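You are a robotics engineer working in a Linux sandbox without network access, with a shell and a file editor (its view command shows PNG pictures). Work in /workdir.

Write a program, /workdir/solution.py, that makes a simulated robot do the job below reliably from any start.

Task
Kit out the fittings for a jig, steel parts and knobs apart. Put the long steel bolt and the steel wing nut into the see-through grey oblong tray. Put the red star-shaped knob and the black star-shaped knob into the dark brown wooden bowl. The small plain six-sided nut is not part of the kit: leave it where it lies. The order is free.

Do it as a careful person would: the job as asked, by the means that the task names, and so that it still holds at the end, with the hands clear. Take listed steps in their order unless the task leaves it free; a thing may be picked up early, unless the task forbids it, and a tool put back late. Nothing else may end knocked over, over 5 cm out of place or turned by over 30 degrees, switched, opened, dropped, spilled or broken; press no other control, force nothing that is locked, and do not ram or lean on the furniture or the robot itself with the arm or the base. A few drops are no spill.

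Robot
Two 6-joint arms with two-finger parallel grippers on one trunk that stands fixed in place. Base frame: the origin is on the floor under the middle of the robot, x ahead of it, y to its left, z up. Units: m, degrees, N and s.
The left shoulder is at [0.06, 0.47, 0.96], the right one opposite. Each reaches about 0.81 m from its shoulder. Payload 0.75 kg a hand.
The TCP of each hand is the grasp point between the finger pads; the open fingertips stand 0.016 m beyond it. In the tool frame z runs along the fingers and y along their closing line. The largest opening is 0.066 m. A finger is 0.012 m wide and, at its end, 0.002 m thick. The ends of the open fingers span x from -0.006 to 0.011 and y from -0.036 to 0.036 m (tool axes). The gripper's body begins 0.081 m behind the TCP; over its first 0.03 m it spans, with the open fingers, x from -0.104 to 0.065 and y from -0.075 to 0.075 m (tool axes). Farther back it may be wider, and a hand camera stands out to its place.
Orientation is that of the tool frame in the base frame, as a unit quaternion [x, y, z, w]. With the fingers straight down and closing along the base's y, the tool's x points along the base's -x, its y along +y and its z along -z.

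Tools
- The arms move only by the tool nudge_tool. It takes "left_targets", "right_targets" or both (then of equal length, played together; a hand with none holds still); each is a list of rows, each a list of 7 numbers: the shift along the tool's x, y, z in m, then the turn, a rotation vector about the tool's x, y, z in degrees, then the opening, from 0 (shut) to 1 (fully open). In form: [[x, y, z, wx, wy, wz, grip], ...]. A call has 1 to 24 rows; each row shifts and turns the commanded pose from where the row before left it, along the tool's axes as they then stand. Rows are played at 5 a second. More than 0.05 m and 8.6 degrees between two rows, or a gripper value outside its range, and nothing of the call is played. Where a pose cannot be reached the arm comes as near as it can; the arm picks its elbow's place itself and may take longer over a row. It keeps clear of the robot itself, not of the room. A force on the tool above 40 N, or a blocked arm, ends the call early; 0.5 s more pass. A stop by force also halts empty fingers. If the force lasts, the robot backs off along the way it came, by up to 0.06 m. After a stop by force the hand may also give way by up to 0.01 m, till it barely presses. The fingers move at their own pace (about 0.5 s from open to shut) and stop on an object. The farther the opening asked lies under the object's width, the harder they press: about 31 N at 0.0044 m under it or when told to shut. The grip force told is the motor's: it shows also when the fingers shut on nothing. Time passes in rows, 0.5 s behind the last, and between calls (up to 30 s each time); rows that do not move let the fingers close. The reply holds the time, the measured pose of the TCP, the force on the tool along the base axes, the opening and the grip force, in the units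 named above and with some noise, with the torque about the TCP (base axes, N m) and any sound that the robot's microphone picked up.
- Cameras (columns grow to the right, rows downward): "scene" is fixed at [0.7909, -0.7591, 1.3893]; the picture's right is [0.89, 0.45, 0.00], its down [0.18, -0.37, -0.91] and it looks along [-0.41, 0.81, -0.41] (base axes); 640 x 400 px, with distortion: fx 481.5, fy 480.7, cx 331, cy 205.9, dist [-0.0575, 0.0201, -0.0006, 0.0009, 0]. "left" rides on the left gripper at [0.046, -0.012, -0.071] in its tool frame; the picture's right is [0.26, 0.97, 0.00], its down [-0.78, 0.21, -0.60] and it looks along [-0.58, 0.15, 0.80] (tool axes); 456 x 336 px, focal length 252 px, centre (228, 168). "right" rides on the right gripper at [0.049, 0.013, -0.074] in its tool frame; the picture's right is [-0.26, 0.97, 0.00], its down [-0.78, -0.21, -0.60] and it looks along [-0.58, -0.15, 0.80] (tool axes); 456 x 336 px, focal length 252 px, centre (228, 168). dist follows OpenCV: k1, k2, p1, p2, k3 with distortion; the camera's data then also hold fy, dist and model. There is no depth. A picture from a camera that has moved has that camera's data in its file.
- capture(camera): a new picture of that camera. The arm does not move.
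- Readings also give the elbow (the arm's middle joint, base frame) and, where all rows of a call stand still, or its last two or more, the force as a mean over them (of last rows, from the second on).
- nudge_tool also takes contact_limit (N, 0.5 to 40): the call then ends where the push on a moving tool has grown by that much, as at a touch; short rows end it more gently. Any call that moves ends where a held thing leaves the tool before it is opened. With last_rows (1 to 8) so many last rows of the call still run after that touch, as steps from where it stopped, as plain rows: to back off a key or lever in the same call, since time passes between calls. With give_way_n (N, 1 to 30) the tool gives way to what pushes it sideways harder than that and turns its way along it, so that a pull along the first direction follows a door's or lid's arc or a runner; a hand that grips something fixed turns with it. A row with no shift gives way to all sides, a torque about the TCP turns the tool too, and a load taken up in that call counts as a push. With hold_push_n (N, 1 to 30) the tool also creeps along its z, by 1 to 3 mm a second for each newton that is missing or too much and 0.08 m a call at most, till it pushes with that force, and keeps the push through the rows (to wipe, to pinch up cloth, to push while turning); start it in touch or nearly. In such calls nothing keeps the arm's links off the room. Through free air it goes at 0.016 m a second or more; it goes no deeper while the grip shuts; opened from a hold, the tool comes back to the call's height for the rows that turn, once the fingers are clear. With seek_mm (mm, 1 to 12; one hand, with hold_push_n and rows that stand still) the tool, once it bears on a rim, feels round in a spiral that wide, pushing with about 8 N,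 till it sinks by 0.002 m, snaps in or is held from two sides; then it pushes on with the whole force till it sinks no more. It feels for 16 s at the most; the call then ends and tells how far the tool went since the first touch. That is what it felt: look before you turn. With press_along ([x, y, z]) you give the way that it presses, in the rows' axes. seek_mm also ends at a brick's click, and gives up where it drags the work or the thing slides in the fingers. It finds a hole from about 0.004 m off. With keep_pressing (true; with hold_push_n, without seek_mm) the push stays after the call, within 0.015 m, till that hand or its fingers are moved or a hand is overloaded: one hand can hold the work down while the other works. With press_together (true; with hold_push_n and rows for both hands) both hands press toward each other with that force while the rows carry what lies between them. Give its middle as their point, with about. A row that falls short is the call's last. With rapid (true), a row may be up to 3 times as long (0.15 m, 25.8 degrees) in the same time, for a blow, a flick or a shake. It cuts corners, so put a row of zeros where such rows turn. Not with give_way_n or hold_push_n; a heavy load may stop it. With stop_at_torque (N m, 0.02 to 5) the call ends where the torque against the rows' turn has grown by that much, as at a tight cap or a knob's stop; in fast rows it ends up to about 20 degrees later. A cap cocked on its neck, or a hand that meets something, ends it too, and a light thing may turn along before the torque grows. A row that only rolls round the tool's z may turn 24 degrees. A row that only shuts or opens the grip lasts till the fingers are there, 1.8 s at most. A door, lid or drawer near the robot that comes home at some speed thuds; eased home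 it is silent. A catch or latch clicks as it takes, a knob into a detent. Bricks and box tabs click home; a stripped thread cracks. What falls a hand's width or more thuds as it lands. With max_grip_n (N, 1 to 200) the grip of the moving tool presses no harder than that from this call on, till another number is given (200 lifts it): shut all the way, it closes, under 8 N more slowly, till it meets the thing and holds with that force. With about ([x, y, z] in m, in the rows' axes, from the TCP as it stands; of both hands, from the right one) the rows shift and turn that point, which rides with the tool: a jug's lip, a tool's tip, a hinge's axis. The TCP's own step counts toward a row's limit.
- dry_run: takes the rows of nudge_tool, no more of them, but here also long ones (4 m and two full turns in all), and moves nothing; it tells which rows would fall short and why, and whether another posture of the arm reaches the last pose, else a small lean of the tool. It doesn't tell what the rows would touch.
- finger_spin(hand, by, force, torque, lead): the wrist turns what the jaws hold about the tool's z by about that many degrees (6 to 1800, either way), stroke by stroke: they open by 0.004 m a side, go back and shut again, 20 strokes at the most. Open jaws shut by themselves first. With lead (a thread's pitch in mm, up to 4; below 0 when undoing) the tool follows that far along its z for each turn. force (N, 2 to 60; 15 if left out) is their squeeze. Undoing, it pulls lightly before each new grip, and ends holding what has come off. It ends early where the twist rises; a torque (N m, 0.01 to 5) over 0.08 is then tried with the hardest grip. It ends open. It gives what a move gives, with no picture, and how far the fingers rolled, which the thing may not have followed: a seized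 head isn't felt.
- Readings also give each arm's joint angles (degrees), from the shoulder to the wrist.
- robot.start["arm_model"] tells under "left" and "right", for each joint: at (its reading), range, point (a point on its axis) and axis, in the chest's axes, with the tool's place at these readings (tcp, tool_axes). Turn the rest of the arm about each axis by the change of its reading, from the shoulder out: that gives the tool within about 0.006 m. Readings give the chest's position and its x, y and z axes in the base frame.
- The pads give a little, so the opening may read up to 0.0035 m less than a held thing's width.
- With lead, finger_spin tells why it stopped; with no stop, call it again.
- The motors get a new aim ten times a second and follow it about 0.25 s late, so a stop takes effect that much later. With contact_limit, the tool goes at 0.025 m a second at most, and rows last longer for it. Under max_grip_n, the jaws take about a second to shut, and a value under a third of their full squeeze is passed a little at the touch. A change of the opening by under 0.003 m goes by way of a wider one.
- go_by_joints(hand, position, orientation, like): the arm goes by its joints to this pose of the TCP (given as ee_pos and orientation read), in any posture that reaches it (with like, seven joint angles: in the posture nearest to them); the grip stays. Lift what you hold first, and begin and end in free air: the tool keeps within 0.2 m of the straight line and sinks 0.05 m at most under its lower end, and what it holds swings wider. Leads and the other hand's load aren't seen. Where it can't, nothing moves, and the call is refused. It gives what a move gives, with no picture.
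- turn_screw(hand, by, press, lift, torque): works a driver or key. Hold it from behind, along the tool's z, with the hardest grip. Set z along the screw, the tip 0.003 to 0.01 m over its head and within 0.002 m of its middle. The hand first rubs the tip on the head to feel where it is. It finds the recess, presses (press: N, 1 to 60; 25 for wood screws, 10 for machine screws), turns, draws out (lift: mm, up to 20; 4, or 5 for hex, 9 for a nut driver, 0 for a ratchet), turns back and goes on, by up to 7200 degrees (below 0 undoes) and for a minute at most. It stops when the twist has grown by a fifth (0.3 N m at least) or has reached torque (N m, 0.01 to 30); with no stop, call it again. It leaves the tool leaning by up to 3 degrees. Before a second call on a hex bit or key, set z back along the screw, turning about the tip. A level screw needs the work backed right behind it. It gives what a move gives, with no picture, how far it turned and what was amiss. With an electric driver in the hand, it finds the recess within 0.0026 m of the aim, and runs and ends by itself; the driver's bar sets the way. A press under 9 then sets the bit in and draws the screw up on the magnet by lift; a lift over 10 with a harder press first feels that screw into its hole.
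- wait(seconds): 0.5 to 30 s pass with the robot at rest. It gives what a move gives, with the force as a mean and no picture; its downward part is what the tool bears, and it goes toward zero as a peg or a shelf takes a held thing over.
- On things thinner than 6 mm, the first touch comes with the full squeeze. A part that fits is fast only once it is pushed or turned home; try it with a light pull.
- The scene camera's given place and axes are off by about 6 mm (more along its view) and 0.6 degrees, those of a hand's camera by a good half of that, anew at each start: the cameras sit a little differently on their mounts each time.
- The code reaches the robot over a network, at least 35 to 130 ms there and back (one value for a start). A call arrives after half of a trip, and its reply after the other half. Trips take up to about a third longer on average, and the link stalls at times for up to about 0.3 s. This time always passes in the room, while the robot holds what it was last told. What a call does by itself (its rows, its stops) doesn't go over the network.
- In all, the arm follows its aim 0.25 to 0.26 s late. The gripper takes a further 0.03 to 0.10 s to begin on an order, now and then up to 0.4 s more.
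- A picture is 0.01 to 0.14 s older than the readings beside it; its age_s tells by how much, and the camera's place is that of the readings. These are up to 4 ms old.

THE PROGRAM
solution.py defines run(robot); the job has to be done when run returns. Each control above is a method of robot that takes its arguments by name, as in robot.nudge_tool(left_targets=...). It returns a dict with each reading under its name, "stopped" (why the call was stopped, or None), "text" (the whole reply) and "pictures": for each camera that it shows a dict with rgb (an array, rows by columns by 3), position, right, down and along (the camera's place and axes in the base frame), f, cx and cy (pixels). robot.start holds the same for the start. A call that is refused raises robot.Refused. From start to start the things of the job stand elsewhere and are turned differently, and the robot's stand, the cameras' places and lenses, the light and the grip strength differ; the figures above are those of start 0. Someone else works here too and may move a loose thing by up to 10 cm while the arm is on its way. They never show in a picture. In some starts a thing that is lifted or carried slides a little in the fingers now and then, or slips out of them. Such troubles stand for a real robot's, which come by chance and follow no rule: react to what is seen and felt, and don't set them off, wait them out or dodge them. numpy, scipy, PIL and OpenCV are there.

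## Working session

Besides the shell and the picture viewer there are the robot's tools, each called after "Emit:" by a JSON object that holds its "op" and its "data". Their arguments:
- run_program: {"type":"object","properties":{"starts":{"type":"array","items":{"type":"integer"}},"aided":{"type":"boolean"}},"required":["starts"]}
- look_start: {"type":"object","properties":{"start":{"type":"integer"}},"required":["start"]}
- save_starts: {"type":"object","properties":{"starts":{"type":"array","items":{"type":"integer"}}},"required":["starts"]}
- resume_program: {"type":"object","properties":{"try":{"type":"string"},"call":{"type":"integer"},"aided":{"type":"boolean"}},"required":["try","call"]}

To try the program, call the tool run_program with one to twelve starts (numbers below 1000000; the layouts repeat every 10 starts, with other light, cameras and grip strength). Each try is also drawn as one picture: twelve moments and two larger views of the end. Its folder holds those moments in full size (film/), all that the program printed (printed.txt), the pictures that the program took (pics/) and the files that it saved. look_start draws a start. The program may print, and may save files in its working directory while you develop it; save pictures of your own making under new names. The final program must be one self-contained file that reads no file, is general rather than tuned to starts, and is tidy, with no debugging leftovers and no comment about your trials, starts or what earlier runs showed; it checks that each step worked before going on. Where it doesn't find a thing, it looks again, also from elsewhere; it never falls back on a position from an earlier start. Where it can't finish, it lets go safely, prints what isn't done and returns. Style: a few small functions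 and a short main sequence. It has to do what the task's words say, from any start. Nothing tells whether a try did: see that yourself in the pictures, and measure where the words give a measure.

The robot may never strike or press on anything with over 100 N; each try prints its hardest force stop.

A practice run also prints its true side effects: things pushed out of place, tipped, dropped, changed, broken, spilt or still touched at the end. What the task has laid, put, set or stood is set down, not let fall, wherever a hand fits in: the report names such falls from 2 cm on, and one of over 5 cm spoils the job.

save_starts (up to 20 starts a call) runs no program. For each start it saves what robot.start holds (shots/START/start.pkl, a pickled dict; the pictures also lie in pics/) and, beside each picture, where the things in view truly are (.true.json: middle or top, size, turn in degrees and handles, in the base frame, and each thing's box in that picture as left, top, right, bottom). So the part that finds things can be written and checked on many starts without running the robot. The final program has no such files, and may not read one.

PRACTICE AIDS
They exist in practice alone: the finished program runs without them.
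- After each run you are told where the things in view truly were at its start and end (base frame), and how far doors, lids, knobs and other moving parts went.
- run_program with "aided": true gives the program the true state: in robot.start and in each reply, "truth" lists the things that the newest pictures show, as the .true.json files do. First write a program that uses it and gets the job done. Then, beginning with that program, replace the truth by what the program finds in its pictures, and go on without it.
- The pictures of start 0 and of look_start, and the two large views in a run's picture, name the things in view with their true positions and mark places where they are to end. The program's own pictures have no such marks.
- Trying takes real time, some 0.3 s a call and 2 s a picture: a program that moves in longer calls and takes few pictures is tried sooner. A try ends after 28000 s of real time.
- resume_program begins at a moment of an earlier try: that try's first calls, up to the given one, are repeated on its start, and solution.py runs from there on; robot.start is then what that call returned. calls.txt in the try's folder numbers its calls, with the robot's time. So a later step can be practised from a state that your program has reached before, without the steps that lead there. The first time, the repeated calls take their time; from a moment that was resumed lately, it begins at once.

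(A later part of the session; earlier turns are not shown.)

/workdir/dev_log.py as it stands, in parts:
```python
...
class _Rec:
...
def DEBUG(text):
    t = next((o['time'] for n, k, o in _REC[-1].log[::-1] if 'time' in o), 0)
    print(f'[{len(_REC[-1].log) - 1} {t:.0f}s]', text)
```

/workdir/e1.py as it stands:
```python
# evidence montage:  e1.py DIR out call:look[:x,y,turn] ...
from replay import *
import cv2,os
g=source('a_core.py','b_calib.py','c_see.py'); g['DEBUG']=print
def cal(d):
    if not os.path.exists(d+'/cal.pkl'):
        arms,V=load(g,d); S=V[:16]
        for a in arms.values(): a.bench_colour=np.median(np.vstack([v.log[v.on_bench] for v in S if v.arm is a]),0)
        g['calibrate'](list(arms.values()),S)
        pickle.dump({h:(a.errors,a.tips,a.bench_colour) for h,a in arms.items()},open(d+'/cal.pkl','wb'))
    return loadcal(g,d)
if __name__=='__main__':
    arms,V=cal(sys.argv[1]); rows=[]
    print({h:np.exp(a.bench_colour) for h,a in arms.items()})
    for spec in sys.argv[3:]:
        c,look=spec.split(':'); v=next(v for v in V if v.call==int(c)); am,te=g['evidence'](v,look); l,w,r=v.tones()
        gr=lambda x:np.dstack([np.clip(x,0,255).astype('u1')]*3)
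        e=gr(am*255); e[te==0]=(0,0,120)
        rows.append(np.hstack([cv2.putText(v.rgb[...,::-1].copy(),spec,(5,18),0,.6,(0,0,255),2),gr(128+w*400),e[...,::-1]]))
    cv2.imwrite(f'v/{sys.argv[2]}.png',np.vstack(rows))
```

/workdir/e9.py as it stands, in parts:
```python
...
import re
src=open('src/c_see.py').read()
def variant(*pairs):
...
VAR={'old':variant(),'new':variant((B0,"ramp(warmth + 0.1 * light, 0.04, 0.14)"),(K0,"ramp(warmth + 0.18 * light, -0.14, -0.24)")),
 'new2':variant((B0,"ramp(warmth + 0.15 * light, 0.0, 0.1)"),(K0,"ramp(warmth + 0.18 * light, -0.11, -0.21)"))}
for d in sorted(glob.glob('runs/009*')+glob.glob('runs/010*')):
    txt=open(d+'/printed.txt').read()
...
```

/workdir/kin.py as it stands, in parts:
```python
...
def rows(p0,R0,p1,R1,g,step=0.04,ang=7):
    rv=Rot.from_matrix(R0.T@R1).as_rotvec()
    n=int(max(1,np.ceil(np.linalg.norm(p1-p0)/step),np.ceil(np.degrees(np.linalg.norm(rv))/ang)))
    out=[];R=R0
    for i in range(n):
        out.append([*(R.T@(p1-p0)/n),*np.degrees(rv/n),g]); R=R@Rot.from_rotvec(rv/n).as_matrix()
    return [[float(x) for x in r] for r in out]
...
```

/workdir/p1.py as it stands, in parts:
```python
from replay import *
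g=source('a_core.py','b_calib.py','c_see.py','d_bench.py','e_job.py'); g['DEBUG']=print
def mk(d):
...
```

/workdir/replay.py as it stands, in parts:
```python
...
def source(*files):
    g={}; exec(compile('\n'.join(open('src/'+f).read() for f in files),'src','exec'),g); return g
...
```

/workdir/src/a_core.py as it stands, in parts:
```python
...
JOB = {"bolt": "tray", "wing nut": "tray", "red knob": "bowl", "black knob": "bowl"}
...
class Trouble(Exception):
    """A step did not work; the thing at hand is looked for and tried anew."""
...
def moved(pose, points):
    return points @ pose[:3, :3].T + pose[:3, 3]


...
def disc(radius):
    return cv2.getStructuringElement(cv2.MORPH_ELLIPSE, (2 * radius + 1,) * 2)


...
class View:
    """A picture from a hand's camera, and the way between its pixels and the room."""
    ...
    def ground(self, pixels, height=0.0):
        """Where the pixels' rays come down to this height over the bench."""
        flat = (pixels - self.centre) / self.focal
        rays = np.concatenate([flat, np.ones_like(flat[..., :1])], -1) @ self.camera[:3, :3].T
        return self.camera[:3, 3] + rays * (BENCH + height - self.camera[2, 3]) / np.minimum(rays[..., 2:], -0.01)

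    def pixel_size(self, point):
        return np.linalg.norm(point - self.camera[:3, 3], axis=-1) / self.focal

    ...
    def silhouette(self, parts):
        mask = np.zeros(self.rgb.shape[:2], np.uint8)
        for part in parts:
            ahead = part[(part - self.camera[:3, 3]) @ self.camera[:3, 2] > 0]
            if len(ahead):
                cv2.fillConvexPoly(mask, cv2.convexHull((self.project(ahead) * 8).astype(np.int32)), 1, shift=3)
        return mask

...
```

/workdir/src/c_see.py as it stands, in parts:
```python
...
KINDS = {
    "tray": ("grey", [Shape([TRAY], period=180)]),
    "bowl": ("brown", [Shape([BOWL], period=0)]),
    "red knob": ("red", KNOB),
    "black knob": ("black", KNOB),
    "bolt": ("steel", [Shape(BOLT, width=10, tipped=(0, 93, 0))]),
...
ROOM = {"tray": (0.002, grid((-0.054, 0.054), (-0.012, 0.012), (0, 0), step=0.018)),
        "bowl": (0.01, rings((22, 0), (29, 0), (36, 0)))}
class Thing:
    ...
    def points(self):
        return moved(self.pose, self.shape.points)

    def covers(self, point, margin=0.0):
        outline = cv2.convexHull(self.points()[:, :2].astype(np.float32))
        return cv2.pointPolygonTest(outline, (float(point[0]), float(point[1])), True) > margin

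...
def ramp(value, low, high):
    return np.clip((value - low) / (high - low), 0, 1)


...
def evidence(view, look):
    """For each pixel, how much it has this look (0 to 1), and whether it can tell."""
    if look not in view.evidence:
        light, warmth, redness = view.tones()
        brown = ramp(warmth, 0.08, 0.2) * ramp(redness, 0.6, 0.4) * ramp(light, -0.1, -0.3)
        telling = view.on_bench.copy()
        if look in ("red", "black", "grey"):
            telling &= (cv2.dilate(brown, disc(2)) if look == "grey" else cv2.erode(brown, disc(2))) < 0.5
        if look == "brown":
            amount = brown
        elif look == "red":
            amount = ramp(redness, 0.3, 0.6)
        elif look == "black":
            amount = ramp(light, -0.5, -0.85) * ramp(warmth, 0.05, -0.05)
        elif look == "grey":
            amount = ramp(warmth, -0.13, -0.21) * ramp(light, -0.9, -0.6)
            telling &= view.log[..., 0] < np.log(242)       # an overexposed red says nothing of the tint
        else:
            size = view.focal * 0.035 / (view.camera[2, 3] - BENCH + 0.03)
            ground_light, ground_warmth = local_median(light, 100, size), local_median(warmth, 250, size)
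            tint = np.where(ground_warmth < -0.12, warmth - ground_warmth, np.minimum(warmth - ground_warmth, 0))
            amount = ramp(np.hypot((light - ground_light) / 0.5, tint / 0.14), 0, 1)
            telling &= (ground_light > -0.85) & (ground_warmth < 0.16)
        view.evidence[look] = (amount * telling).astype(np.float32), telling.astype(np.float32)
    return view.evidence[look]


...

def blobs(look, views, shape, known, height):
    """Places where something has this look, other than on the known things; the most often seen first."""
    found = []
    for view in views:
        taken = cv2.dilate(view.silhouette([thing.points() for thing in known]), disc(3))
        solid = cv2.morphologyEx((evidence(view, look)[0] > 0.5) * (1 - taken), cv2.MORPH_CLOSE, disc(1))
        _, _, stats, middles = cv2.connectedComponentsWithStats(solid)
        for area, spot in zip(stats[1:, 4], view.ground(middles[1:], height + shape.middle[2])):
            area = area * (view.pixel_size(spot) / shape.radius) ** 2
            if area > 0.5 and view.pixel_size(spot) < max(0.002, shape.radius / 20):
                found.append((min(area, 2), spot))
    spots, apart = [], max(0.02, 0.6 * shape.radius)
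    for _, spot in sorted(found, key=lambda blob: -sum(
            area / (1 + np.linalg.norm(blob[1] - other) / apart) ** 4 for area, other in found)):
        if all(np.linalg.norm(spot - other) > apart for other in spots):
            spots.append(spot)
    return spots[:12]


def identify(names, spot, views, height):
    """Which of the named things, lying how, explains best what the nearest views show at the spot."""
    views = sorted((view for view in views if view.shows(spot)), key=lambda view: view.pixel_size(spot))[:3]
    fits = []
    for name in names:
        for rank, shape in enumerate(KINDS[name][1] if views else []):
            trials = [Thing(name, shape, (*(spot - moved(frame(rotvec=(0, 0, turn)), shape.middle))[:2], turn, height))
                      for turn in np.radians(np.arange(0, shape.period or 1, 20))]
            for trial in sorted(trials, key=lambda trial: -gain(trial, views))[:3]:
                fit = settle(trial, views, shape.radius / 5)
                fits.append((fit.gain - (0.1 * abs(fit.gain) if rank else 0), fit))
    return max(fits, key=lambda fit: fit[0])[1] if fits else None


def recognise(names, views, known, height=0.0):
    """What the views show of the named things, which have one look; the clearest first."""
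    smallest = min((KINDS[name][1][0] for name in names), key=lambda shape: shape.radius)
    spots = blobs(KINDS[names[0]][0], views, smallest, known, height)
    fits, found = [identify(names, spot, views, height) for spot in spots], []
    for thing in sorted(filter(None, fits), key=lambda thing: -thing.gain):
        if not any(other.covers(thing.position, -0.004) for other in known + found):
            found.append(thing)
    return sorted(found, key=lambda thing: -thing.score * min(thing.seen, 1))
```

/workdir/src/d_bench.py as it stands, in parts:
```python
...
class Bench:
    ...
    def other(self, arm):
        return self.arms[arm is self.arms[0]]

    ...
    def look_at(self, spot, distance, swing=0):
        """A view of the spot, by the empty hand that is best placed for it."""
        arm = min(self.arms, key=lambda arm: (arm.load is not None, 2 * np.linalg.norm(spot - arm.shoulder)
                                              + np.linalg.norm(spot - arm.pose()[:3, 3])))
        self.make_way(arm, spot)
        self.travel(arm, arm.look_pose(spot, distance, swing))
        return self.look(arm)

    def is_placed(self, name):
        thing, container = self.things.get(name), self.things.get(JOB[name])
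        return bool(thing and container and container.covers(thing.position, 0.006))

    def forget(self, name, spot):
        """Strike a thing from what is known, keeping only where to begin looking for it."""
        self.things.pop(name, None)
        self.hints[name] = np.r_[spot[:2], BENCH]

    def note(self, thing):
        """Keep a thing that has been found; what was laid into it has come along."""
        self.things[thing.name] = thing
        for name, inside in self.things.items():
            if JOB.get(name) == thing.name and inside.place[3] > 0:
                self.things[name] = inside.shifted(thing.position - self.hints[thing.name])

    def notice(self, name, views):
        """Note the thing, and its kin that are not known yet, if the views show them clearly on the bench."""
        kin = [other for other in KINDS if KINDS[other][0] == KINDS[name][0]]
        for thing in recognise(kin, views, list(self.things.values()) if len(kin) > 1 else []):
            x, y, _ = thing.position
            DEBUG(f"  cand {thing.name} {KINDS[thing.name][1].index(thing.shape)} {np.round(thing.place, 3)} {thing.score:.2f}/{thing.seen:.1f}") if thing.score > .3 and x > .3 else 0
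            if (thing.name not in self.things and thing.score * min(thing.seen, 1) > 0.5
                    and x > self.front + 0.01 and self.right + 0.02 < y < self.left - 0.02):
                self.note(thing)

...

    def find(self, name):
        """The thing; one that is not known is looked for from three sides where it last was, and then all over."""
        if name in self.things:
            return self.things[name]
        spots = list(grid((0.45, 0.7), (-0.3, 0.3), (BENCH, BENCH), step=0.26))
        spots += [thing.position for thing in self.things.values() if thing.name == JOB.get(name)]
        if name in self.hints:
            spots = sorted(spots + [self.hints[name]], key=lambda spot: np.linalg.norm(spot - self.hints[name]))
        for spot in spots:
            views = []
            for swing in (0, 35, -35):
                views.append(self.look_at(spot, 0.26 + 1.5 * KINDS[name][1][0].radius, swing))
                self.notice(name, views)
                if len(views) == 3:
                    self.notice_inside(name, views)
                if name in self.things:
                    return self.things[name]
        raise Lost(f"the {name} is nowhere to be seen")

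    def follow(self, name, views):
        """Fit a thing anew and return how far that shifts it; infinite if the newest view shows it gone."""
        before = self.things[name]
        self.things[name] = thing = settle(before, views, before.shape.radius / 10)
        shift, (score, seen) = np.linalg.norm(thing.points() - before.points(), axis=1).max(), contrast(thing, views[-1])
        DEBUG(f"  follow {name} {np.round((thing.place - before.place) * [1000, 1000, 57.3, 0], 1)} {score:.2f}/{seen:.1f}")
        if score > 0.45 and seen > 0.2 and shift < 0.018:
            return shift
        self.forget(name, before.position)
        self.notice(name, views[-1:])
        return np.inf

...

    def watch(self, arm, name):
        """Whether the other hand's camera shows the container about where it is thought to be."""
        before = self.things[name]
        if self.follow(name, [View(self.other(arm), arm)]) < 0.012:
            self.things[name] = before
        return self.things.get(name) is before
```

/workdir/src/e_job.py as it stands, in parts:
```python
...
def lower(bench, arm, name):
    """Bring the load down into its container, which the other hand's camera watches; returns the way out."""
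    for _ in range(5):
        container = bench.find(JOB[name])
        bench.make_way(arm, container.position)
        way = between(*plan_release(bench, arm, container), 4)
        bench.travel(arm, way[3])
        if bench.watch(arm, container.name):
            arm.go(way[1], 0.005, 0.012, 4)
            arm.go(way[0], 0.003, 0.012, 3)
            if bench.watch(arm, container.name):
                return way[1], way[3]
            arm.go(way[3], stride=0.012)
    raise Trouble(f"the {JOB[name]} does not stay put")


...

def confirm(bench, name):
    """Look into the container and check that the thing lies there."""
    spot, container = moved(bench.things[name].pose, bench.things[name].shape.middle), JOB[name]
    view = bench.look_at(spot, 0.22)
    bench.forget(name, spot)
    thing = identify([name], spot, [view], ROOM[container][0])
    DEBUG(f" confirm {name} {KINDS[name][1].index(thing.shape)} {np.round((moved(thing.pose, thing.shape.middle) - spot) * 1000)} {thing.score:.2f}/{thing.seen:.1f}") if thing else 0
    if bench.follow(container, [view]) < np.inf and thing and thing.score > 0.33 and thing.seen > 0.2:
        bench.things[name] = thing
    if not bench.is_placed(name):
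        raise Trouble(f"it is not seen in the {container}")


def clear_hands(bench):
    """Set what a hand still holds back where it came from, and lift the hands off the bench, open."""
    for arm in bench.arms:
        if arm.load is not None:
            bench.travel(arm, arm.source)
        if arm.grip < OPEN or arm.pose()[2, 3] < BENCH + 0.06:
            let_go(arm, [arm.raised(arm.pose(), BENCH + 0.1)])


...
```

```bash
cd /workdir && python3 - <<'EOF'
def edit(p,*pairs):
    s=open(p).read()
    for a,b in pairs:
        assert s.count(a)==1,(p,a,s.count(a)); s=s.replace(a,b)
    open(p,'w').write(s)
s=open('src/c_see.py').read()
old=s[s.index("def blobs("):s.index("def identify(")]
old2=s[s.index("def recognise("):]
edit('src/c_see.py',("ramp(warmth, 0.08, 0.2)","ramp(warmth + 0.15 * light, 0.0, 0.1)"),("ramp(warmth, 0.05, -0.05)","ramp(warmth + 0.18 * light, -0.11, -0.21)"),
(old,'''def kin(name):
    """The things that have the same look as this one."""
    return [other for other in KINDS if KINDS[other][0] == KINDS[name][0]]


def blobs(name, views, known, height, allowed):
    """Allowed places that have the thing's look, other than on the known things; the most often seen first."""
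    shape, found = min((KINDS[other][1][0] for other in kin(name)), key=lambda shape: shape.radius), []
    for view in views:
        taken = cv2.dilate(view.silhouette([thing.points() for thing in known]), disc(3))
        solid = cv2.morphologyEx((evidence(view, KINDS[name][0])[0] > 0.5) * (1 - taken), cv2.MORPH_CLOSE, disc(1))
        _, _, stats, middles = cv2.connectedComponentsWithStats(solid)
        for area, spot in zip(stats[1:, 4], view.ground(middles[1:], height + shape.middle[2])):
            area = area * (view.pixel_size(spot) / shape.radius) ** 2
            if area > 0.5 and view.pixel_size(spot) < max(0.002, shape.radius / 20) and allowed(spot):
                found.append((min(area, 2), spot))
    spots, apart = [], max(0.02, 0.6 * shape.radius)
    for _, spot in sorted(found, key=lambda blob: -sum(
            area / (1 + np.linalg.norm(blob[1] - other) / apart) ** 4 for area, other in found)):
        if all(np.linalg.norm(spot - other) > apart for other in spots):
            spots.append(spot)
    return spots[:12]


'''),
(old2,'''def recognise(names, views, known, allowed, height=0.0, guesses=()):
    """What the views show of the named things, which have one look, in allowed places; the clearest first."""
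    spots = [*guesses, *blobs(names[0], views, known, height, allowed)]
    fits, found = [identify(names, spot, views, height) for spot in spots], []
    for thing in sorted(filter(None, fits), key=lambda thing: -thing.gain):
        if allowed(thing.position) and not any(other.covers(thing.position, -0.004) for other in known + found):
            found.append(thing)
    return sorted(found, key=lambda thing: -thing.score * min(thing.seen, 1))
'''))
s=open('src/d_bench.py').read()
old=s[s.index("    def notice(self"):s.index("    def find(")]
old2=s[s.index("    def watch("):]
edit('src/d_bench.py',(old,'''    def bears(self, point):
        return point[0] > self.front + 0.01 and self.right + 0.02 < point[1] < self.left - 0.02

    def notice(self, name, views):
        """Note the thing, and its kin that are not known yet, if the views show them clearly on the bench."""
        known = list(self.things.values()) if len(kin(name)) > 1 else []
        for thing in recognise(kin(name), views, known, self.bears):
            DEBUG(f"  cand {thing.name} {KINDS[thing.name][1].index(thing.shape)} {np.round(thing.place, 3)} {thing.score:.2f}/{thing.seen:.1f}") if thing.score > .3 else 0
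            if thing.name not in self.things and thing.score * min(thing.seen, 1) > 0.5:
                self.note(thing)

    def notice_inside(self, name, views, expected=()):
        """The same for a thing in its container: several views must agree, unless it lies where it is expected."""
        container = self.things.get(JOB.get(name))
        if container is None or name in self.things:
            return
        known = [self.things[other] for other in kin(name) if other in self.things]
        for thing in recognise([name], views, known, lambda point: container.covers(point, 0.006),
                               ROOM[container.name][0], expected):
            DEBUG(f"  inside {thing.name} {KINDS[thing.name][1].index(thing.shape)} {np.round(thing.place, 3)} {thing.score:.2f}/{thing.seen:.1f} {[np.round((thing.middle() - spot) * 1000) for spot in expected]}") if thing.score > .2 else 0
            near = any(np.linalg.norm(thing.middle() - spot) < 0.04 for spot in expected)
            if thing.score > 0.35 and thing.seen > (0.2 if near else 1.8):
                self.things.setdefault(name, thing)

'''),
("        if score > 0.45 and seen > 0.2 and shift < 0.018:\n","        if score > (0.45 if name in ROOM else 0.25) and seen > 0.1 and shift < (0.025 if name in ROOM else 0.018):\n"),
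(old2,'''    def watch(self, arm, name, within=0.012):
        """Whether the other hand's camera shows the container about where it is thought to be."""
        before = self.things[name]
        if self.follow(name, [View(self.other(arm), arm)]) < within:
            self.things[name] = before
        return self.things.get(name) is before
'''))
edit('src/c_see.py',('''    def covers(self''','''    def middle(self):
        return moved(self.pose, self.shape.middle)

    def covers(self'''))
s=open('src/e_job.py').read()
old=s[s.index("def confirm("):s.index("def clear_hands(")]
edit('src/e_job.py',(old,'''def confirm(bench, name):
    """Look into the container and check that the thing lies there."""
    spot = bench.things[name].middle()
    view = bench.look_at(spot, 0.22)
    bench.forget(name, spot)
    bench.follow(JOB[name], [view])
    bench.notice_inside(name, [view], [spot])
    if not bench.is_placed(name):
        raise Trouble(f"it is not seen in the {JOB[name]}")


'''),
('''            if bench.watch(arm, container.name):
                return way[1]''','''            if bench.watch(arm, container.name, 0.025):     # a bowl rocks as the load meets its side
                return way[1]'''))
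EOF
cat > dev_drop.py <<'EOF'

# ---- development: drop each thing once while it is carried
_get = _Rec.__getattr__
_D = {'n': 0, 'grips': 0, 'held': False, 'rng': None}
def _dropping(s, n):
    f = _get(s, n)
    if n != 'nudge_tool': return f
    def g(**k):
        key = next(iter(k)); rows = k[key]; side = key[:-8]
        last = next(o for _, _, o in s.log[::-1] if 'left_opening' in o)
        if _D['rng'] is None: _D['rng'] = np.random.default_rng(int(abs(s.start['left_ee_pos'][0] * 1e4 + s.start['right_ee_pos'][1] * 1e4)) + SEED)
        moving = np.abs(np.array(rows)[:, :6]).max() > 0
        if rows[0][6] == 0 and not moving:
            _D['grips'] += 1; _D['n'] = 0
            _D['drop'] = not _D.get('dropped'); _D['dropped'] = False; _D['when'] = _D['rng'].choice([1, 2, 2]); _D['share'] = _D['rng'].uniform(.3, .9)
        if rows[0][6] == 0 and moving and len(rows) > 4 and last[side + '_opening'] > 0.003:
            _D['n'] += 1
            if _D['drop'] and _D['n'] == _D['when']:
                _D['drop'] = False; _D['dropped'] = True
                cut = max(1, int(len(rows) * _D['share']))
                rr = rows[:cut] + [[0] * 6 + [0.6]] * 3 + [[0] * 6 + [0]] * 4
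                o = f(**{key: rr[:24]})
                DEBUG(f"DROPPED at {o[side + '_ee_pos']} {o['stopped']} {o.get('sound')}")
                if o['stopped']: o = f(**{key: [[0] * 6 + [0.6]] * 3 + [[0] * 6 + [0]] * 4})
                return o
        return f(**k)
    return g
_Rec.__getattr__ = _dropping
SEED = 0
EOF
cat > e10.py <<'EOF'
from e1 import *
import re
# survey recognition with the present code, against what the run found
g=source('a_core.py','b_calib.py','c_see.py','d_bench.py'); g['DEBUG']=lambda t:None
import e1; e1.g=g
for d in sorted(glob.glob('runs/009*')+glob.glob('runs/010*')):
    arms,V=cal(d); B=g['Bench'].__new__(g['Bench']); B.things={}; B.hints={}; B.views=V[:16]; B.front,B.right,B.left=g['extent'](B.views)
    for n in g['KINDS']:
        if n not in B.things: B.notice(n,B.views)
    print(d[-7:],' '.join(f"{n}{g['KINDS'][n][1].index(t.shape)} {t.position[0]:.3f},{t.position[1]:.3f} {t.score:.2f};" for n,t in B.things.items()))
    if d.endswith('34'):
        g['DEBUG']=print
        del B.things['bolt']; B.notice_inside('bolt',[v for v in V if v.call==64],[np.array([.463,-.291,.942])]); B.things.pop('bolt',0)
        B.notice_inside('bolt',[v for v in V if v.call in(68,71,75)]); g['DEBUG']=lambda t:None
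EOF
python3 e10.py; cat src/*.py dev_log.py dev_drop.py > solution.py; python3 -c "import solution"
```

```text
start25 tray0 0.521,-0.086 0.80; bowl0 0.495,0.071 0.93; red knob0 0.561,0.290 0.82; black knob0 0.639,0.291 0.78; nut0 0.660,-0.004 0.76; wing nut0 0.548,-0.300 0.75; bolt0 0.474,-0.334 0.68;
start26 tray0 0.405,-0.150 0.95; bowl0 0.381,0.034 0.91; red knob0 0.374,0.220 0.83; black knob0 0.479,0.153 0.77; nut0 0.562,-0.048 0.81; wing nut0 0.570,-0.243 0.73; bolt0 0.378,-0.296 0.69;
start28 tray0 0.397,-0.119 0.95; bowl0 0.530,0.088 0.96; red knob0 0.367,0.223 0.82; black knob0 0.617,0.280 0.82; nut0 0.668,-0.001 0.79; bolt0 0.483,-0.354 0.73; wing nut0 0.420,-0.275 0.64;
start29 tray0 0.528,-0.191 0.94; bowl0 0.443,-0.010 0.96; red knob0 0.460,0.190 0.80; black knob0 0.624,0.205 0.81; nut0 0.743,-0.104 0.77; bolt0 0.621,-0.400 0.72; wing nut0 0.526,-0.377 0.70;
start30 tray0 0.590,-0.162 0.92; bowl0 0.518,0.061 0.97; red knob0 0.456,0.204 0.79; black knob0 0.730,0.207 0.73; nut0 0.738,-0.062 0.78; bolt0 0.493,-0.336 0.68; wing nut0 0.574,-0.274 0.64;
start31 tray0 0.456,-0.007 0.93; bowl0 0.449,0.196 0.95; red knob0 0.465,0.320 0.83; black knob0 0.638,0.313 0.79; nut0 0.742,0.064 0.79; wing nut0 0.611,-0.062 0.79; bolt0 0.559,-0.318 0.65;
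start32 tray0 0.508,-0.149 0.93; bowl0 0.702,0.088 0.96; red knob0 0.566,0.233 0.82; black knob0 0.803,0.237 0.77; bolt0 0.692,-0.314 0.77; wing nut0 0.764,-0.195 0.76;
start33 tray0 0.557,-0.056 0.91; bowl0 0.511,0.134 0.98; red knob0 0.524,0.284 0.73; black knob0 0.686,0.196 0.76; bolt0 0.537,-0.237 0.80; nut0 0.743,0.054 0.79; wing nut0 0.622,-0.184 0.63;
start34 tray0 0.444,-0.256 0.93; bowl0 0.402,-0.038 0.90; red knob0 0.368,0.183 0.81; black knob0 0.500,0.171 0.78; nut0 0.601,-0.109 0.80; wing nut0 0.603,-0.256 0.71; bolt0 0.397,-0.404 0.67;
  inside bolt 0 [ 0.45 -0.3   0.44  0.  ] 0.52/1.0 [array([-7., -5., -2.])]
  inside bolt 0 [ 0.45 -0.3   0.42  0.  ] 0.48/3.0 []
start35 tray0 0.519,-0.085 0.94; bowl0 0.493,0.070 0.92; red knob0 0.561,0.290 0.83; black knob0 0.638,0.290 0.77; nut0 0.658,-0.004 0.79; wing nut0 0.546,-0.299 0.72; bolt0 0.473,-0.335 0.69;
start36 tray0 0.404,-0.150 0.93; bowl0 0.381,0.032 0.90; red knob0 0.374,0.218 0.84; black knob0 0.478,0.152 0.81; nut0 0.561,-0.049 0.71; bolt0 0.377,-0.295 0.70; wing nut0 0.569,-0.243 0.68;
start37 tray0 0.445,-0.049 0.94; bowl0 0.503,0.143 0.96; red knob0 0.508,0.361 0.83; black knob0 0.741,0.244 0.71; nut0 0.738,0.056 0.78; wing nut0 0.597,-0.170 0.76; bolt0 0.456,-0.299 0.71;
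```

Emit:
{"op": "run_program", "data": {"starts": [0,4,6,3], "aided": true}}

```text
start 0: the program ran to its end; ended at 1722 s after 847 calls; force stops 0; side effects: wing nut was dropped, not set down; wing nut was let fall 6 cm into its place; picture: runs/011_start0/film.png
truly, at the start (base frame, m): bolt middle [0.497, -0.342, 0.939], turned -45.0 degrees; clear parts tray middle [0.593, -0.165, 0.947], turned -107.0 degrees; wing nut middle [0.574, -0.279, 0.94], turned 99.0 degrees; star knob middle [0.459, 0.195, 0.95], turned -117.0 degrees; turned walnut bowl middle [0.522, 0.053, 0.957], turned -168.0 degrees; star knob middle [0.733, 0.203, 0.95], turned 113.0 degrees; spare bar lamp middle [0.527, 0.667, 0.941], turned -172.0 degrees
truly, at the end (base frame, m): bolt middle [0.552, -0.165, 0.942], turned 51.0 degrees; clear parts tray middle [0.593, -0.165, 0.947], turned -107.0 degrees; wing nut middle [0.575, -0.187, 0.938], turned -142.0 degrees; star knob middle [0.531, 0.049, 0.956], turned -117.0 degrees; turned walnut bowl middle [0.522, 0.053, 0.957], turned -168.0 degrees; star knob middle [0.607, 0.024, 0.95], turned -110.0 degrees
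truly, parts that move: narrow chest top drawer slides from 0 (shut) to 420 (open) mm: 0 at the start, 0 to 0 on the way, 0 at the end
open 0.0662 
[820 1647s]    go left err [ 1.   0.5 -3. ] turn 0.8 D 0.559 F [22.3, -11.9, 9.6] open 0.0662 
[821 1648s]    go left err [1.  1.9 0.3] turn 0.5 D 0.559 F [22.6, -9.7, 9.2] open 0.0662 
[823 1657s]    go right err [ 2.   3.3 -6.7] turn 1.3 D 0.547 F [-14.8, -13.8, -11.4] open 0.0658 
[824 1658s]    go right err [ 0.8 -0.7  1.3] turn 0.3 D 0.547 F [16.6, 17.5, 12.2] open 0.0658 
[825 1660s]    go left err [-6.3 -0.3 23.3] turn 5.5 D 0.554 F [-10.9, 7.4, -2.3] open 0.0662 
[826 1661s]    go left err [-1.5  1.6 -2.9] turn 0.9 D 0.554 F [-19.1, 9.3, -8.7] open 0.0662 
[827 1662s]    go left err [1.1 0.1 0.1] turn 0.2 D 0.554 F [-17.8, 10.3, -6.3] open 0.0662 
[829 1671s]    go left err [-2.6 -1.6 28.7] turn 6.4 D 0.573 F [-14.5, 19.6, -7.1] open 0.0662 
[830 1672s]    go left err [ 1.   0.7 -0.5] turn 0.6 D 0.573 F [-16.7, 19.6, -7.6] open 0.0662 
[831 1673s]    go left err [ 1.  -0.3 -4.9] turn 0.3 D 0.573 F [19.6, -23.4, 5.2] open 0.0662 
[833 1682s]    go left err [-3.6  3.4  0.2] turn 5.2 D 0.583 F [-27.9, 4.1, -10.6] open 0.0662 
[834 1683s]    go left err [ 0.1 -2.9 -4.8] turn 0.8 D 0.583 F [31.5, -6.7, 8.6] open 0.0662 
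[835 1683s]   cand black knob 1 [0.602 0.065 3.391 0.   ] 0.48/1.2
[836 1692s]    go left err [2.  0.9 5.6] turn 5.3 D 0.551 F [1.9, -1.3, -7.1] open 0.0662 
[837 1693s]    go left err [-5.8  4.6 18.2] turn 1.7 D 0.551 F [-11.5, 11.2, -12.4] open 0.0662 
[838 1694s]    go left err [-0.7 -0.2  1.2] turn 0.3 D 0.551 F [-3.5, 3.3, 0.4] open 0.0662 
[839 1696s]    go right err [3.7 5.1 1.1] turn 0.9 D 0.585 F [-26.6, -15.9, -15.7] open 0.0658 
[840 1697s]    go right err [ 0.8  0.5 -1.3] turn 0.3 D 0.585 F [23.5, 14.8, 10.1] open 0.0658 
[841 1697s]   cand black knob 0 [0.601 0.028 0.    0.   ] 0.87/0.9
black knob: neither hand can get at it
[842 1715s]    go right err [-6.2 -3.2  4. ] turn 1.1 D 0.485 F [11.8, 6.9, 8.7] open 0.0658 
[843 1716s]    go right err [ 2.5  1.6 -4.9] turn 0.6 D 0.485 F [-10.9, -6.9, -9.5] open 0.0658 
[844 1717s]    go right err [-1.2 -0.8  3.9] turn 0.5 D 0.485 F [0.4, 1.9, -6.8] open 0.0658 
[845 1720s]    go left err [ 2.8  7.9 14.6] turn 4.3 D 0.489 F [10.7, -7.8, 7.9] open 0.0662 
[846 1721s]    go left err [ 2.7 -2.2 -3.2] turn 0.5 D 0.489 F [0.3, -0.3, 6.7] open 0.0662 
[847 1722s]    go left err [-0.4  1.5  1.9] turn 0.4 D 0.489 F [10.4, -7.5, 5.9] open 0.0662 
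The bolt is in the tray.
The wing nut is in the tray.
The red knob is in the bowl.
NOT DONE: the black knob was not seen in the bowl.

start 4: the program ran to its end; ended at 381 s after 226 calls; force stops 0; side effects: bolt was dropped, not set down; star knob was dropped, not set down; bolt was let fall 6 cm into its place; star knob was let fall 6 cm into its place; picture: runs/011_start4/film.png
truly, at the start (base frame, m): bolt middle [0.411, -0.401, 0.939], turned -48.0 degrees; clear parts tray middle [0.453, -0.252, 0.947], turned -153.0 degrees; wing nut middle [0.612, -0.248, 0.94], turned 146.0 degrees; star knob middle [0.369, 0.186, 0.95], turned -131.0 degrees; turned walnut bowl middle [0.406, -0.033, 0.957], turned -16.0 degrees; star knob middle [0.504, 0.178, 0.95], turned 10.0 degrees; spare bar lamp middle [0.527, 0.667, 0.941], turned -172.0 degrees; nut middle [0.607, -0.1, 0.934], turned -180.0 degrees
truly, at the end (base frame, m): bolt middle [0.47, -0.285, 0.938], turned -155.0 degrees; clear parts tray middle [0.452, -0.252, 0.947], turned -153.0 degrees; wing nut middle [0.452, -0.231, 0.943], turned -145.0 degrees; star knob middle [0.399, -0.043, 0.956], turned 163.0 degrees; turned walnut bowl middle [0.406, -0.034, 0.957], turned -17.0 degrees; star knob middle [0.386, -0.023, 0.969], turned -25.0 degrees; nut middle [0.607, -0.1, 0.934], turned -180.0 degrees
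truly, parts that move: end chest top drawer slides from 0 (shut) to 420 (open) mm: 0 at the start, 0 to 0 on the way, 0 at the end; end chest second drawer slides from 0 (shut) to 420 (open) mm: 0 at the start, 0 to 0 on the way, 0 at the end
.3] open 0.0659 
[205 344s]    go left err [-0.2 -0.9  0.2] turn 0.3 D 0.571 F [2.5, -4.6, 5.3] open 0.0659 
[206 344s]   follow bowl [-0.5  3.6  0.   0. ] 0.81/0.9
[206 344s]   inside black knob 0 [ 0.385 -0.034  0.     0.01 ] 0.90/1.0 [array([  7., -10.,  10.])]
[207 348s]    go left err [-1.2 -3.  -1.8] turn 0.5 D 0.561 F [9.2, -17.4, 9.6] open 0.0659 
[208 351s]    go right err [-8.7  7.5  2.8] turn 1.9 D 0.528 F [-19.1, -8.1, -11.6] open 0.0655 
[209 352s]    go right err [ 0.7  1.1 -1.2] turn 0.2 D 0.528 F [21.7, 10.5, 8.7] open 0.0655 
[210 352s]   follow tray [ 0.  -1.3 -0.7  0. ] 0.95/0.7
[210 352s]   inside bolt 0 [ 4.660e-01 -2.890e-01  3.541e+00  2.000e-03] 0.50/1.0 [array([1., 0., 0.])]
[211 355s]    go left err [-2.5 -1.6  2.2] turn 0.3 D 0.571 F [-0.5, 1.0, -10.3] open 0.0659 
[212 356s]    go right err [ 1.4 -3.4  0. ] turn 0.5 D 0.534 F [-17.1, -11.9, -11.8] open 0.0655 
[213 357s]    go right err [ 1.1 -0.6  0.3] turn 0.3 D 0.534 F [-13.9, -8.8, -7.0] open 0.0655 
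[214 357s]   follow tray [0.  0.6 1.1 0. ] 0.96/0.9
[214 357s]   inside wing nut 0 [ 0.444 -0.238  0.6    0.002] 0.47/1.0 [array([ 0., -1.,  0.])]
[215 362s]    go left err [4.2 4.4 4.1] turn 1.4 D 0.512 F [5.7, -13.3, 11.5] open 0.0659 
[216 363s]    go left err [ 2.  -1.8 -4.9] turn 0.6 D 0.512 F [-4.0, 9.6, -12.5] open 0.0659 
[217 365s]    go right err [ 7.8  2.  -2.1] turn 0.6 D 0.585 F [-18.7, -24.3, -16.0] open 0.0655 
[218 366s]    go right err [ 1.7  2.1 -2.3] turn 0.2 D 0.585 F [22.7, 27.6, 14.8] open 0.0655 
[219 366s]   follow bowl [ 0.5 -3.6  0.   0. ] 0.80/0.9
[219 366s]   inside red knob 0 [ 0.399 -0.06   0.     0.01 ] 0.73/0.8 [array([ 5., -9.,  0.])]
[220 370s]    go left err [-0.8  1.7  2.8] turn 0.4 D 0.503 F [6.4, -11.0, 11.6] open 0.0659 
[221 371s]    go right err [ 1.7 -0.2 -1.1] turn 0.4 D 0.564 F [18.0, 24.2, 12.1] open 0.0655 
[222 371s]   follow bowl [-1.4  0.   0.   0. ] 0.81/1.0
[222 371s]   inside black knob 0 [ 0.384 -0.026  0.     0.01 ] 0.79/1.0 [array([-1.,  9.,  0.])]
[223 376s]    go right err [-3.8 -3.9  6.9] turn 3.2 D 0.487 F [11.5, 9.7, 9.5] open 0.0655 
[224 377s]    go right err [ 0.7  0.9 -1.4] turn 0.5 D 0.487 F [-10.9, -7.0, -14.6] open 0.0655 
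[225 379s]    go left err [2.1 3.3 5.6] turn 1.5 D 0.488 F [0.6, -1.2, 6.1] open 0.0659 
[226 380s]    go left err [ 0.3  1.3 -0.9] turn 0.5 D 0.488 F [2.2, -0.3, 5.3] open 0.0659 
The bolt is in the tray.
The wing nut is in the tray.
The red knob is in the bowl.
The black knob is in the bowl.

start 6: the program ran to its end; ended at 360 s after 226 calls; force stops 0; side effects: star knob was dropped, not set down; star knob was let fall 8 cm into its place; picture: runs/011_start6/film.png
truly, at the start (base frame, m): bolt middle [0.369, -0.3, 0.939], turned -121.0 degrees; clear parts tray middle [0.404, -0.151, 0.948], turned -58.0 degrees; wing nut middle [0.566, -0.245, 0.94], turned -49.0 degrees; star knob middle [0.375, 0.218, 0.95], turned -40.0 degrees; turned walnut bowl middle [0.379, 0.03, 0.957], turned -180.0 degrees; star knob middle [0.479, 0.15, 0.95], turned 14.0 degrees; nut middle [0.559, -0.05, 0.934], turned -180.0 degrees; spare bar lamp middle [0.527, 0.717, 0.941], turned -172.0 degrees
truly, at the end (base frame, m): bolt middle [0.372, -0.17, 0.942], turned -138.0 degrees; clear parts tray middle [0.404, -0.151, 0.948], turned -58.0 degrees; wing nut middle [0.43, -0.132, 0.943], turned 44.0 degrees; star knob middle [0.371, 0.032, 0.956], turned 9.0 degrees; turned walnut bowl middle [0.379, 0.03, 0.957], turned -180.0 degrees; star knob middle [0.405, 0.037, 0.967], turned -22.0 degrees; nut middle [0.559, -0.05, 0.934], turned -180.0 degrees
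truly, parts that move: end chest top drawer slides from 0 (shut) to 420 (open) mm: 0 at the start, 0 to 0 on the way, 0 at the end
 F [18.7, -25.2, 10.9] open 0.0659 
[205 324s]   follow bowl [-0.5  0.9  0.   0. ] 0.79/0.7
[205 324s]   inside black knob 0 [0.405 0.036 0.    0.01 ] 0.75/1.0 [array([-1., -3., 10.])]
[206 328s]    go left err [-4.7 -0.5 -1.9] turn 1.0 D 0.555 F [0.3, 1.0, -10.1] open 0.0659 
[207 329s]    go left err [-0.5 -2.  -2.4] turn 0.4 D 0.555 F [-7.6, 15.5, -17.5] open 0.0659 
[208 331s]    go right err [ 4.4  7.5 -4.5] turn 1.3 D 0.532 F [-16.0, -14.5, -11.6] open 0.0653 
[209 332s]    go right err [0.3 0.6 1.7] turn 0.5 D 0.532 F [15.9, 16.5, 8.6] open 0.0653 
[210 332s]   follow tray [-0.6  0.  -0.4  0. ] 0.95/0.9
[210 332s]   inside bolt 0 [ 3.78e-01 -1.63e-01  3.89e+00  2.00e-03] 0.67/1.0 [array([-0.,  1.,  0.])]
[211 336s]    go left err [ 2.1 -0.7 -0.3] turn 0.3 D 0.553 F [8.3, -17.2, 14.4] open 0.0659 
[212 337s]    go right err [ 2.7 -0.2  0.5] turn 0.5 D 0.561 F [-11.4, -9.2, -4.7] open 0.0653 
[213 337s]   follow tray [0.6 0.6 0.  0. ] 0.94/0.3
[213 337s]   inside wing nut 0 [ 0.432 -0.129  0.748  0.002] 0.63/1.0 [array([0., 0., 0.])]
[214 342s]    go right err [-6.5  0.7  8. ] turn 0.5 D 0.503 F [2.7, 4.0, -2.9] open 0.0653 
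[215 343s]    go right err [-0.3  1.5 -0.5] turn 0.3 D 0.503 F [3.9, 11.8, 13.1] open 0.0653 
[216 345s]    go left err [ 2.3 -3.5  1.9] turn 0.9 D 0.585 F [-17.4, 25.6, -16.1] open 0.0659 
[217 346s]    go left err [ 1.3 -1.1 -1.3] turn 0.4 D 0.585 F [20.2, -27.3, 15.0] open 0.0659 
[218 346s]   follow bowl [ 0.9 -0.9  0.   0. ] 0.83/0.9
[218 346s]   inside red knob 0 [0.366 0.036 0.    0.01 ] 0.82/1.0 [array([-3.,  1.,  0.])]
[219 349s]    go right err [ 1.4  2.3 -3.7] turn 0.5 D 0.513 F [-6.1, -10.3, -14.4] open 0.0653 
[220 350s]    go right err [-0.6 -1.7  3.6] turn 0.3 D 0.513 F [2.4, -0.5, -11.3] open 0.0653 
[221 351s]    go left err [-0.2  0.1 -0.4] turn 0.5 D 0.574 F [18.0, -26.8, 13.2] open 0.0659 
[222 351s]   follow bowl [-0.5  0.5  0.   0. ] 0.78/0.7
[222 351s]   inside black knob 0 [0.405 0.035 0.    0.01 ] 0.80/1.0 [array([ 0., -1.,  0.])]
[223 355s]    go right err [ 0.5 -5.   7.7] turn 2.3 D 0.492 F [0.7, 1.7, 7.5] open 0.0653 
[224 356s]    go right err [ 1.2 -0.3 -0.2] turn 0.3 D 0.492 F [2.7, 0.5, 9.0] open 0.0653 
[225 359s]    go left err [-2.  -1.1  3.7] turn 1.3 D 0.486 F [11.1, -9.8, 10.2] open 0.0659 
[226 360s]    go left err [ 2.1 -0.4 -2.2] turn 0.8 D 0.486 F [0.6, -0.4, 7.4] open 0.0659 
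The bolt is in the tray.
The wing nut is in the tray.
The red knob is in the bowl.
The black knob is in the bowl.

start 3: the program ran to its end; ended at 329 s after 212 calls; force stops 0; side effects: bolt was dropped, not set down; bolt was let fall 7 cm into its place; picture: runs/011_start3/film.png
truly, at the start (base frame, m): bolt middle [0.528, -0.238, 0.939], turned -156.0 degrees; clear parts tray middle [0.556, -0.057, 0.947], turned 89.0 degrees; wing nut middle [0.62, -0.184, 0.94], turned 125.0 degrees; star knob middle [0.518, 0.282, 0.95], turned 180.0 degrees; turned walnut bowl middle [0.509, 0.131, 0.957], turned 159.0 degrees; star knob middle [0.683, 0.197, 0.95], turned 94.0 degrees
truly, at the end (base frame, m): bolt middle [0.496, -0.045, 0.939], turned -141.0 degrees; clear parts tray middle [0.556, -0.057, 0.947], turned 89.0 degrees; wing nut middle [0.56, -0.044, 0.943], turned -165.0 degrees; star knob middle [0.518, 0.115, 0.949], turned 101.0 degrees; turned walnut bowl middle [0.508, 0.131, 0.957], turned 158.0 degrees; star knob middle [0.495, 0.14, 0.96], turned 72.0 degrees
truly, parts that move: narrow chest top drawer slides from 0 (shut) to 420 (open) mm: 0 at the start, 0 to 0 on the way, 0 at the end
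-5.7 -3.2 -0.5] turn 0.5 D 0.536 F [1.4, -0.1, -8.7] open 0.0661 
[193 300s]    go right err [-4.2 -5.5 11.8] turn 1.6 D 0.569 F [-13.6, -12.2, -6.3] open 0.0658 
[194 301s]    go right err [-1.  -1.  -2.1] turn 0.5 D 0.569 F [-18.8, -19.8, -11.6] open 0.0658 
[195 302s]    go right err [ 0.1  0.8 -0.8] turn 0.2 D 0.569 F [-18.8, -18.8, -9.4] open 0.0658 
[196 302s]   follow tray [ 3.9  0.  -0.7  0. ] 0.94/0.9
[196 302s]   inside bolt 0 [ 5.050e-01 -3.900e-02  3.752e+00  2.000e-03] 0.40/1.0 [array([-0.,  0.,  0.])]
[196 302s]   inside bolt 0 [ 5.310e-01 -3.700e-02  5.947e+00  2.000e-03] 0.36/1.0 [array([32.,  3.,  0.])]
[196 302s]   inside bolt 0 [ 0.533 -0.063  1.547  0.002] 0.29/1.0 [array([ 31., -19.,   0.])]
[197 305s]    go left err [-1.3 -1.5 -0.2] turn 0.7 D 0.563 F [-12.7, 14.1, -20.1] open 0.0661 
[198 306s]    go left err [ 1.2 -0.9  1. ] turn 0.2 D 0.563 F [9.9, -11.6, 8.2] open 0.0661 
[199 307s]    go right err [2.3 2.3 1.6] turn 0.4 D 0.576 F [-22.4, -17.5, -9.5] open 0.0658 
[200 307s]   follow tray [-3.9  0.   0.7  0. ] 0.95/0.5
[200 307s]   inside wing nut 0 [ 0.562 -0.045  0.423  0.002] 0.60/1.0 [array([-0., -0.,  0.])]
[201 312s]    go right err [-2.2  3.7 -0.3] turn 0.6 D 0.538 F [6.0, 6.3, -0.2] open 0.0658 
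[202 313s]    go right err [-1.   1.5 -1.2] turn 0.3 D 0.538 F [10.2, 17.8, 14.2] open 0.0658 
[203 315s]    go left err [ 4.7 -5.9 -3.6] turn 0.6 D 0.578 F [-23.6, 17.8, -14.1] open 0.0661 
[204 316s]    go left err [ 1.8 -1.  -1.9] turn 0.3 D 0.578 F [25.4, -19.9, 13.6] open 0.0661 
[205 316s]   follow bowl [0.5 0.  0.  0. ] 0.79/0.6
[205 316s]   inside red knob 1 [0.527 0.124 3.79  0.01 ] 0.96/1.0 [array([-3.,  8., 14.])]
[206 319s]    go right err [-1.7 -1.7  1.5] turn 0.2 D 0.539 F [-1.5, -2.8, -10.4] open 0.0658 
[207 320s]    go left err [-0.1  2.   0.8] turn 0.3 D 0.569 F [17.2, -14.5, 5.6] open 0.0661 
[208 320s]   follow bowl [-0.5  0.   0.   0. ] 0.80/1.0
[208 320s]   inside black knob 0 [0.495 0.142 0.    0.01 ] 0.87/1.0 [array([0., 1., 0.])]
[209 324s]    go right err [ 3.6 -2.1 -2.6] turn 2.1 D 0.487 F [11.5, 8.5, 8.5] open 0.0658 
[210 325s]    go right err [ 1.2 -2.  -0.4] turn 0.3 D 0.487 F [2.4, -0.6, -8.0] open 0.0658 
[211 328s]    go left err [-1.5 -3.9  3.8] turn 1.4 D 0.488 F [11.3, -9.0, 8.5] open 0.0661 
[212 329s]    go left err [ 2.  -0.1 -1.9] turn 0.4 D 0.488 F [0.4, -2.4, 5.3] open 0.0661 
The bolt is in the tray.
The wing nut is in the tray.
The red knob is in the bowl.
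The black knob is in the bowl.
```

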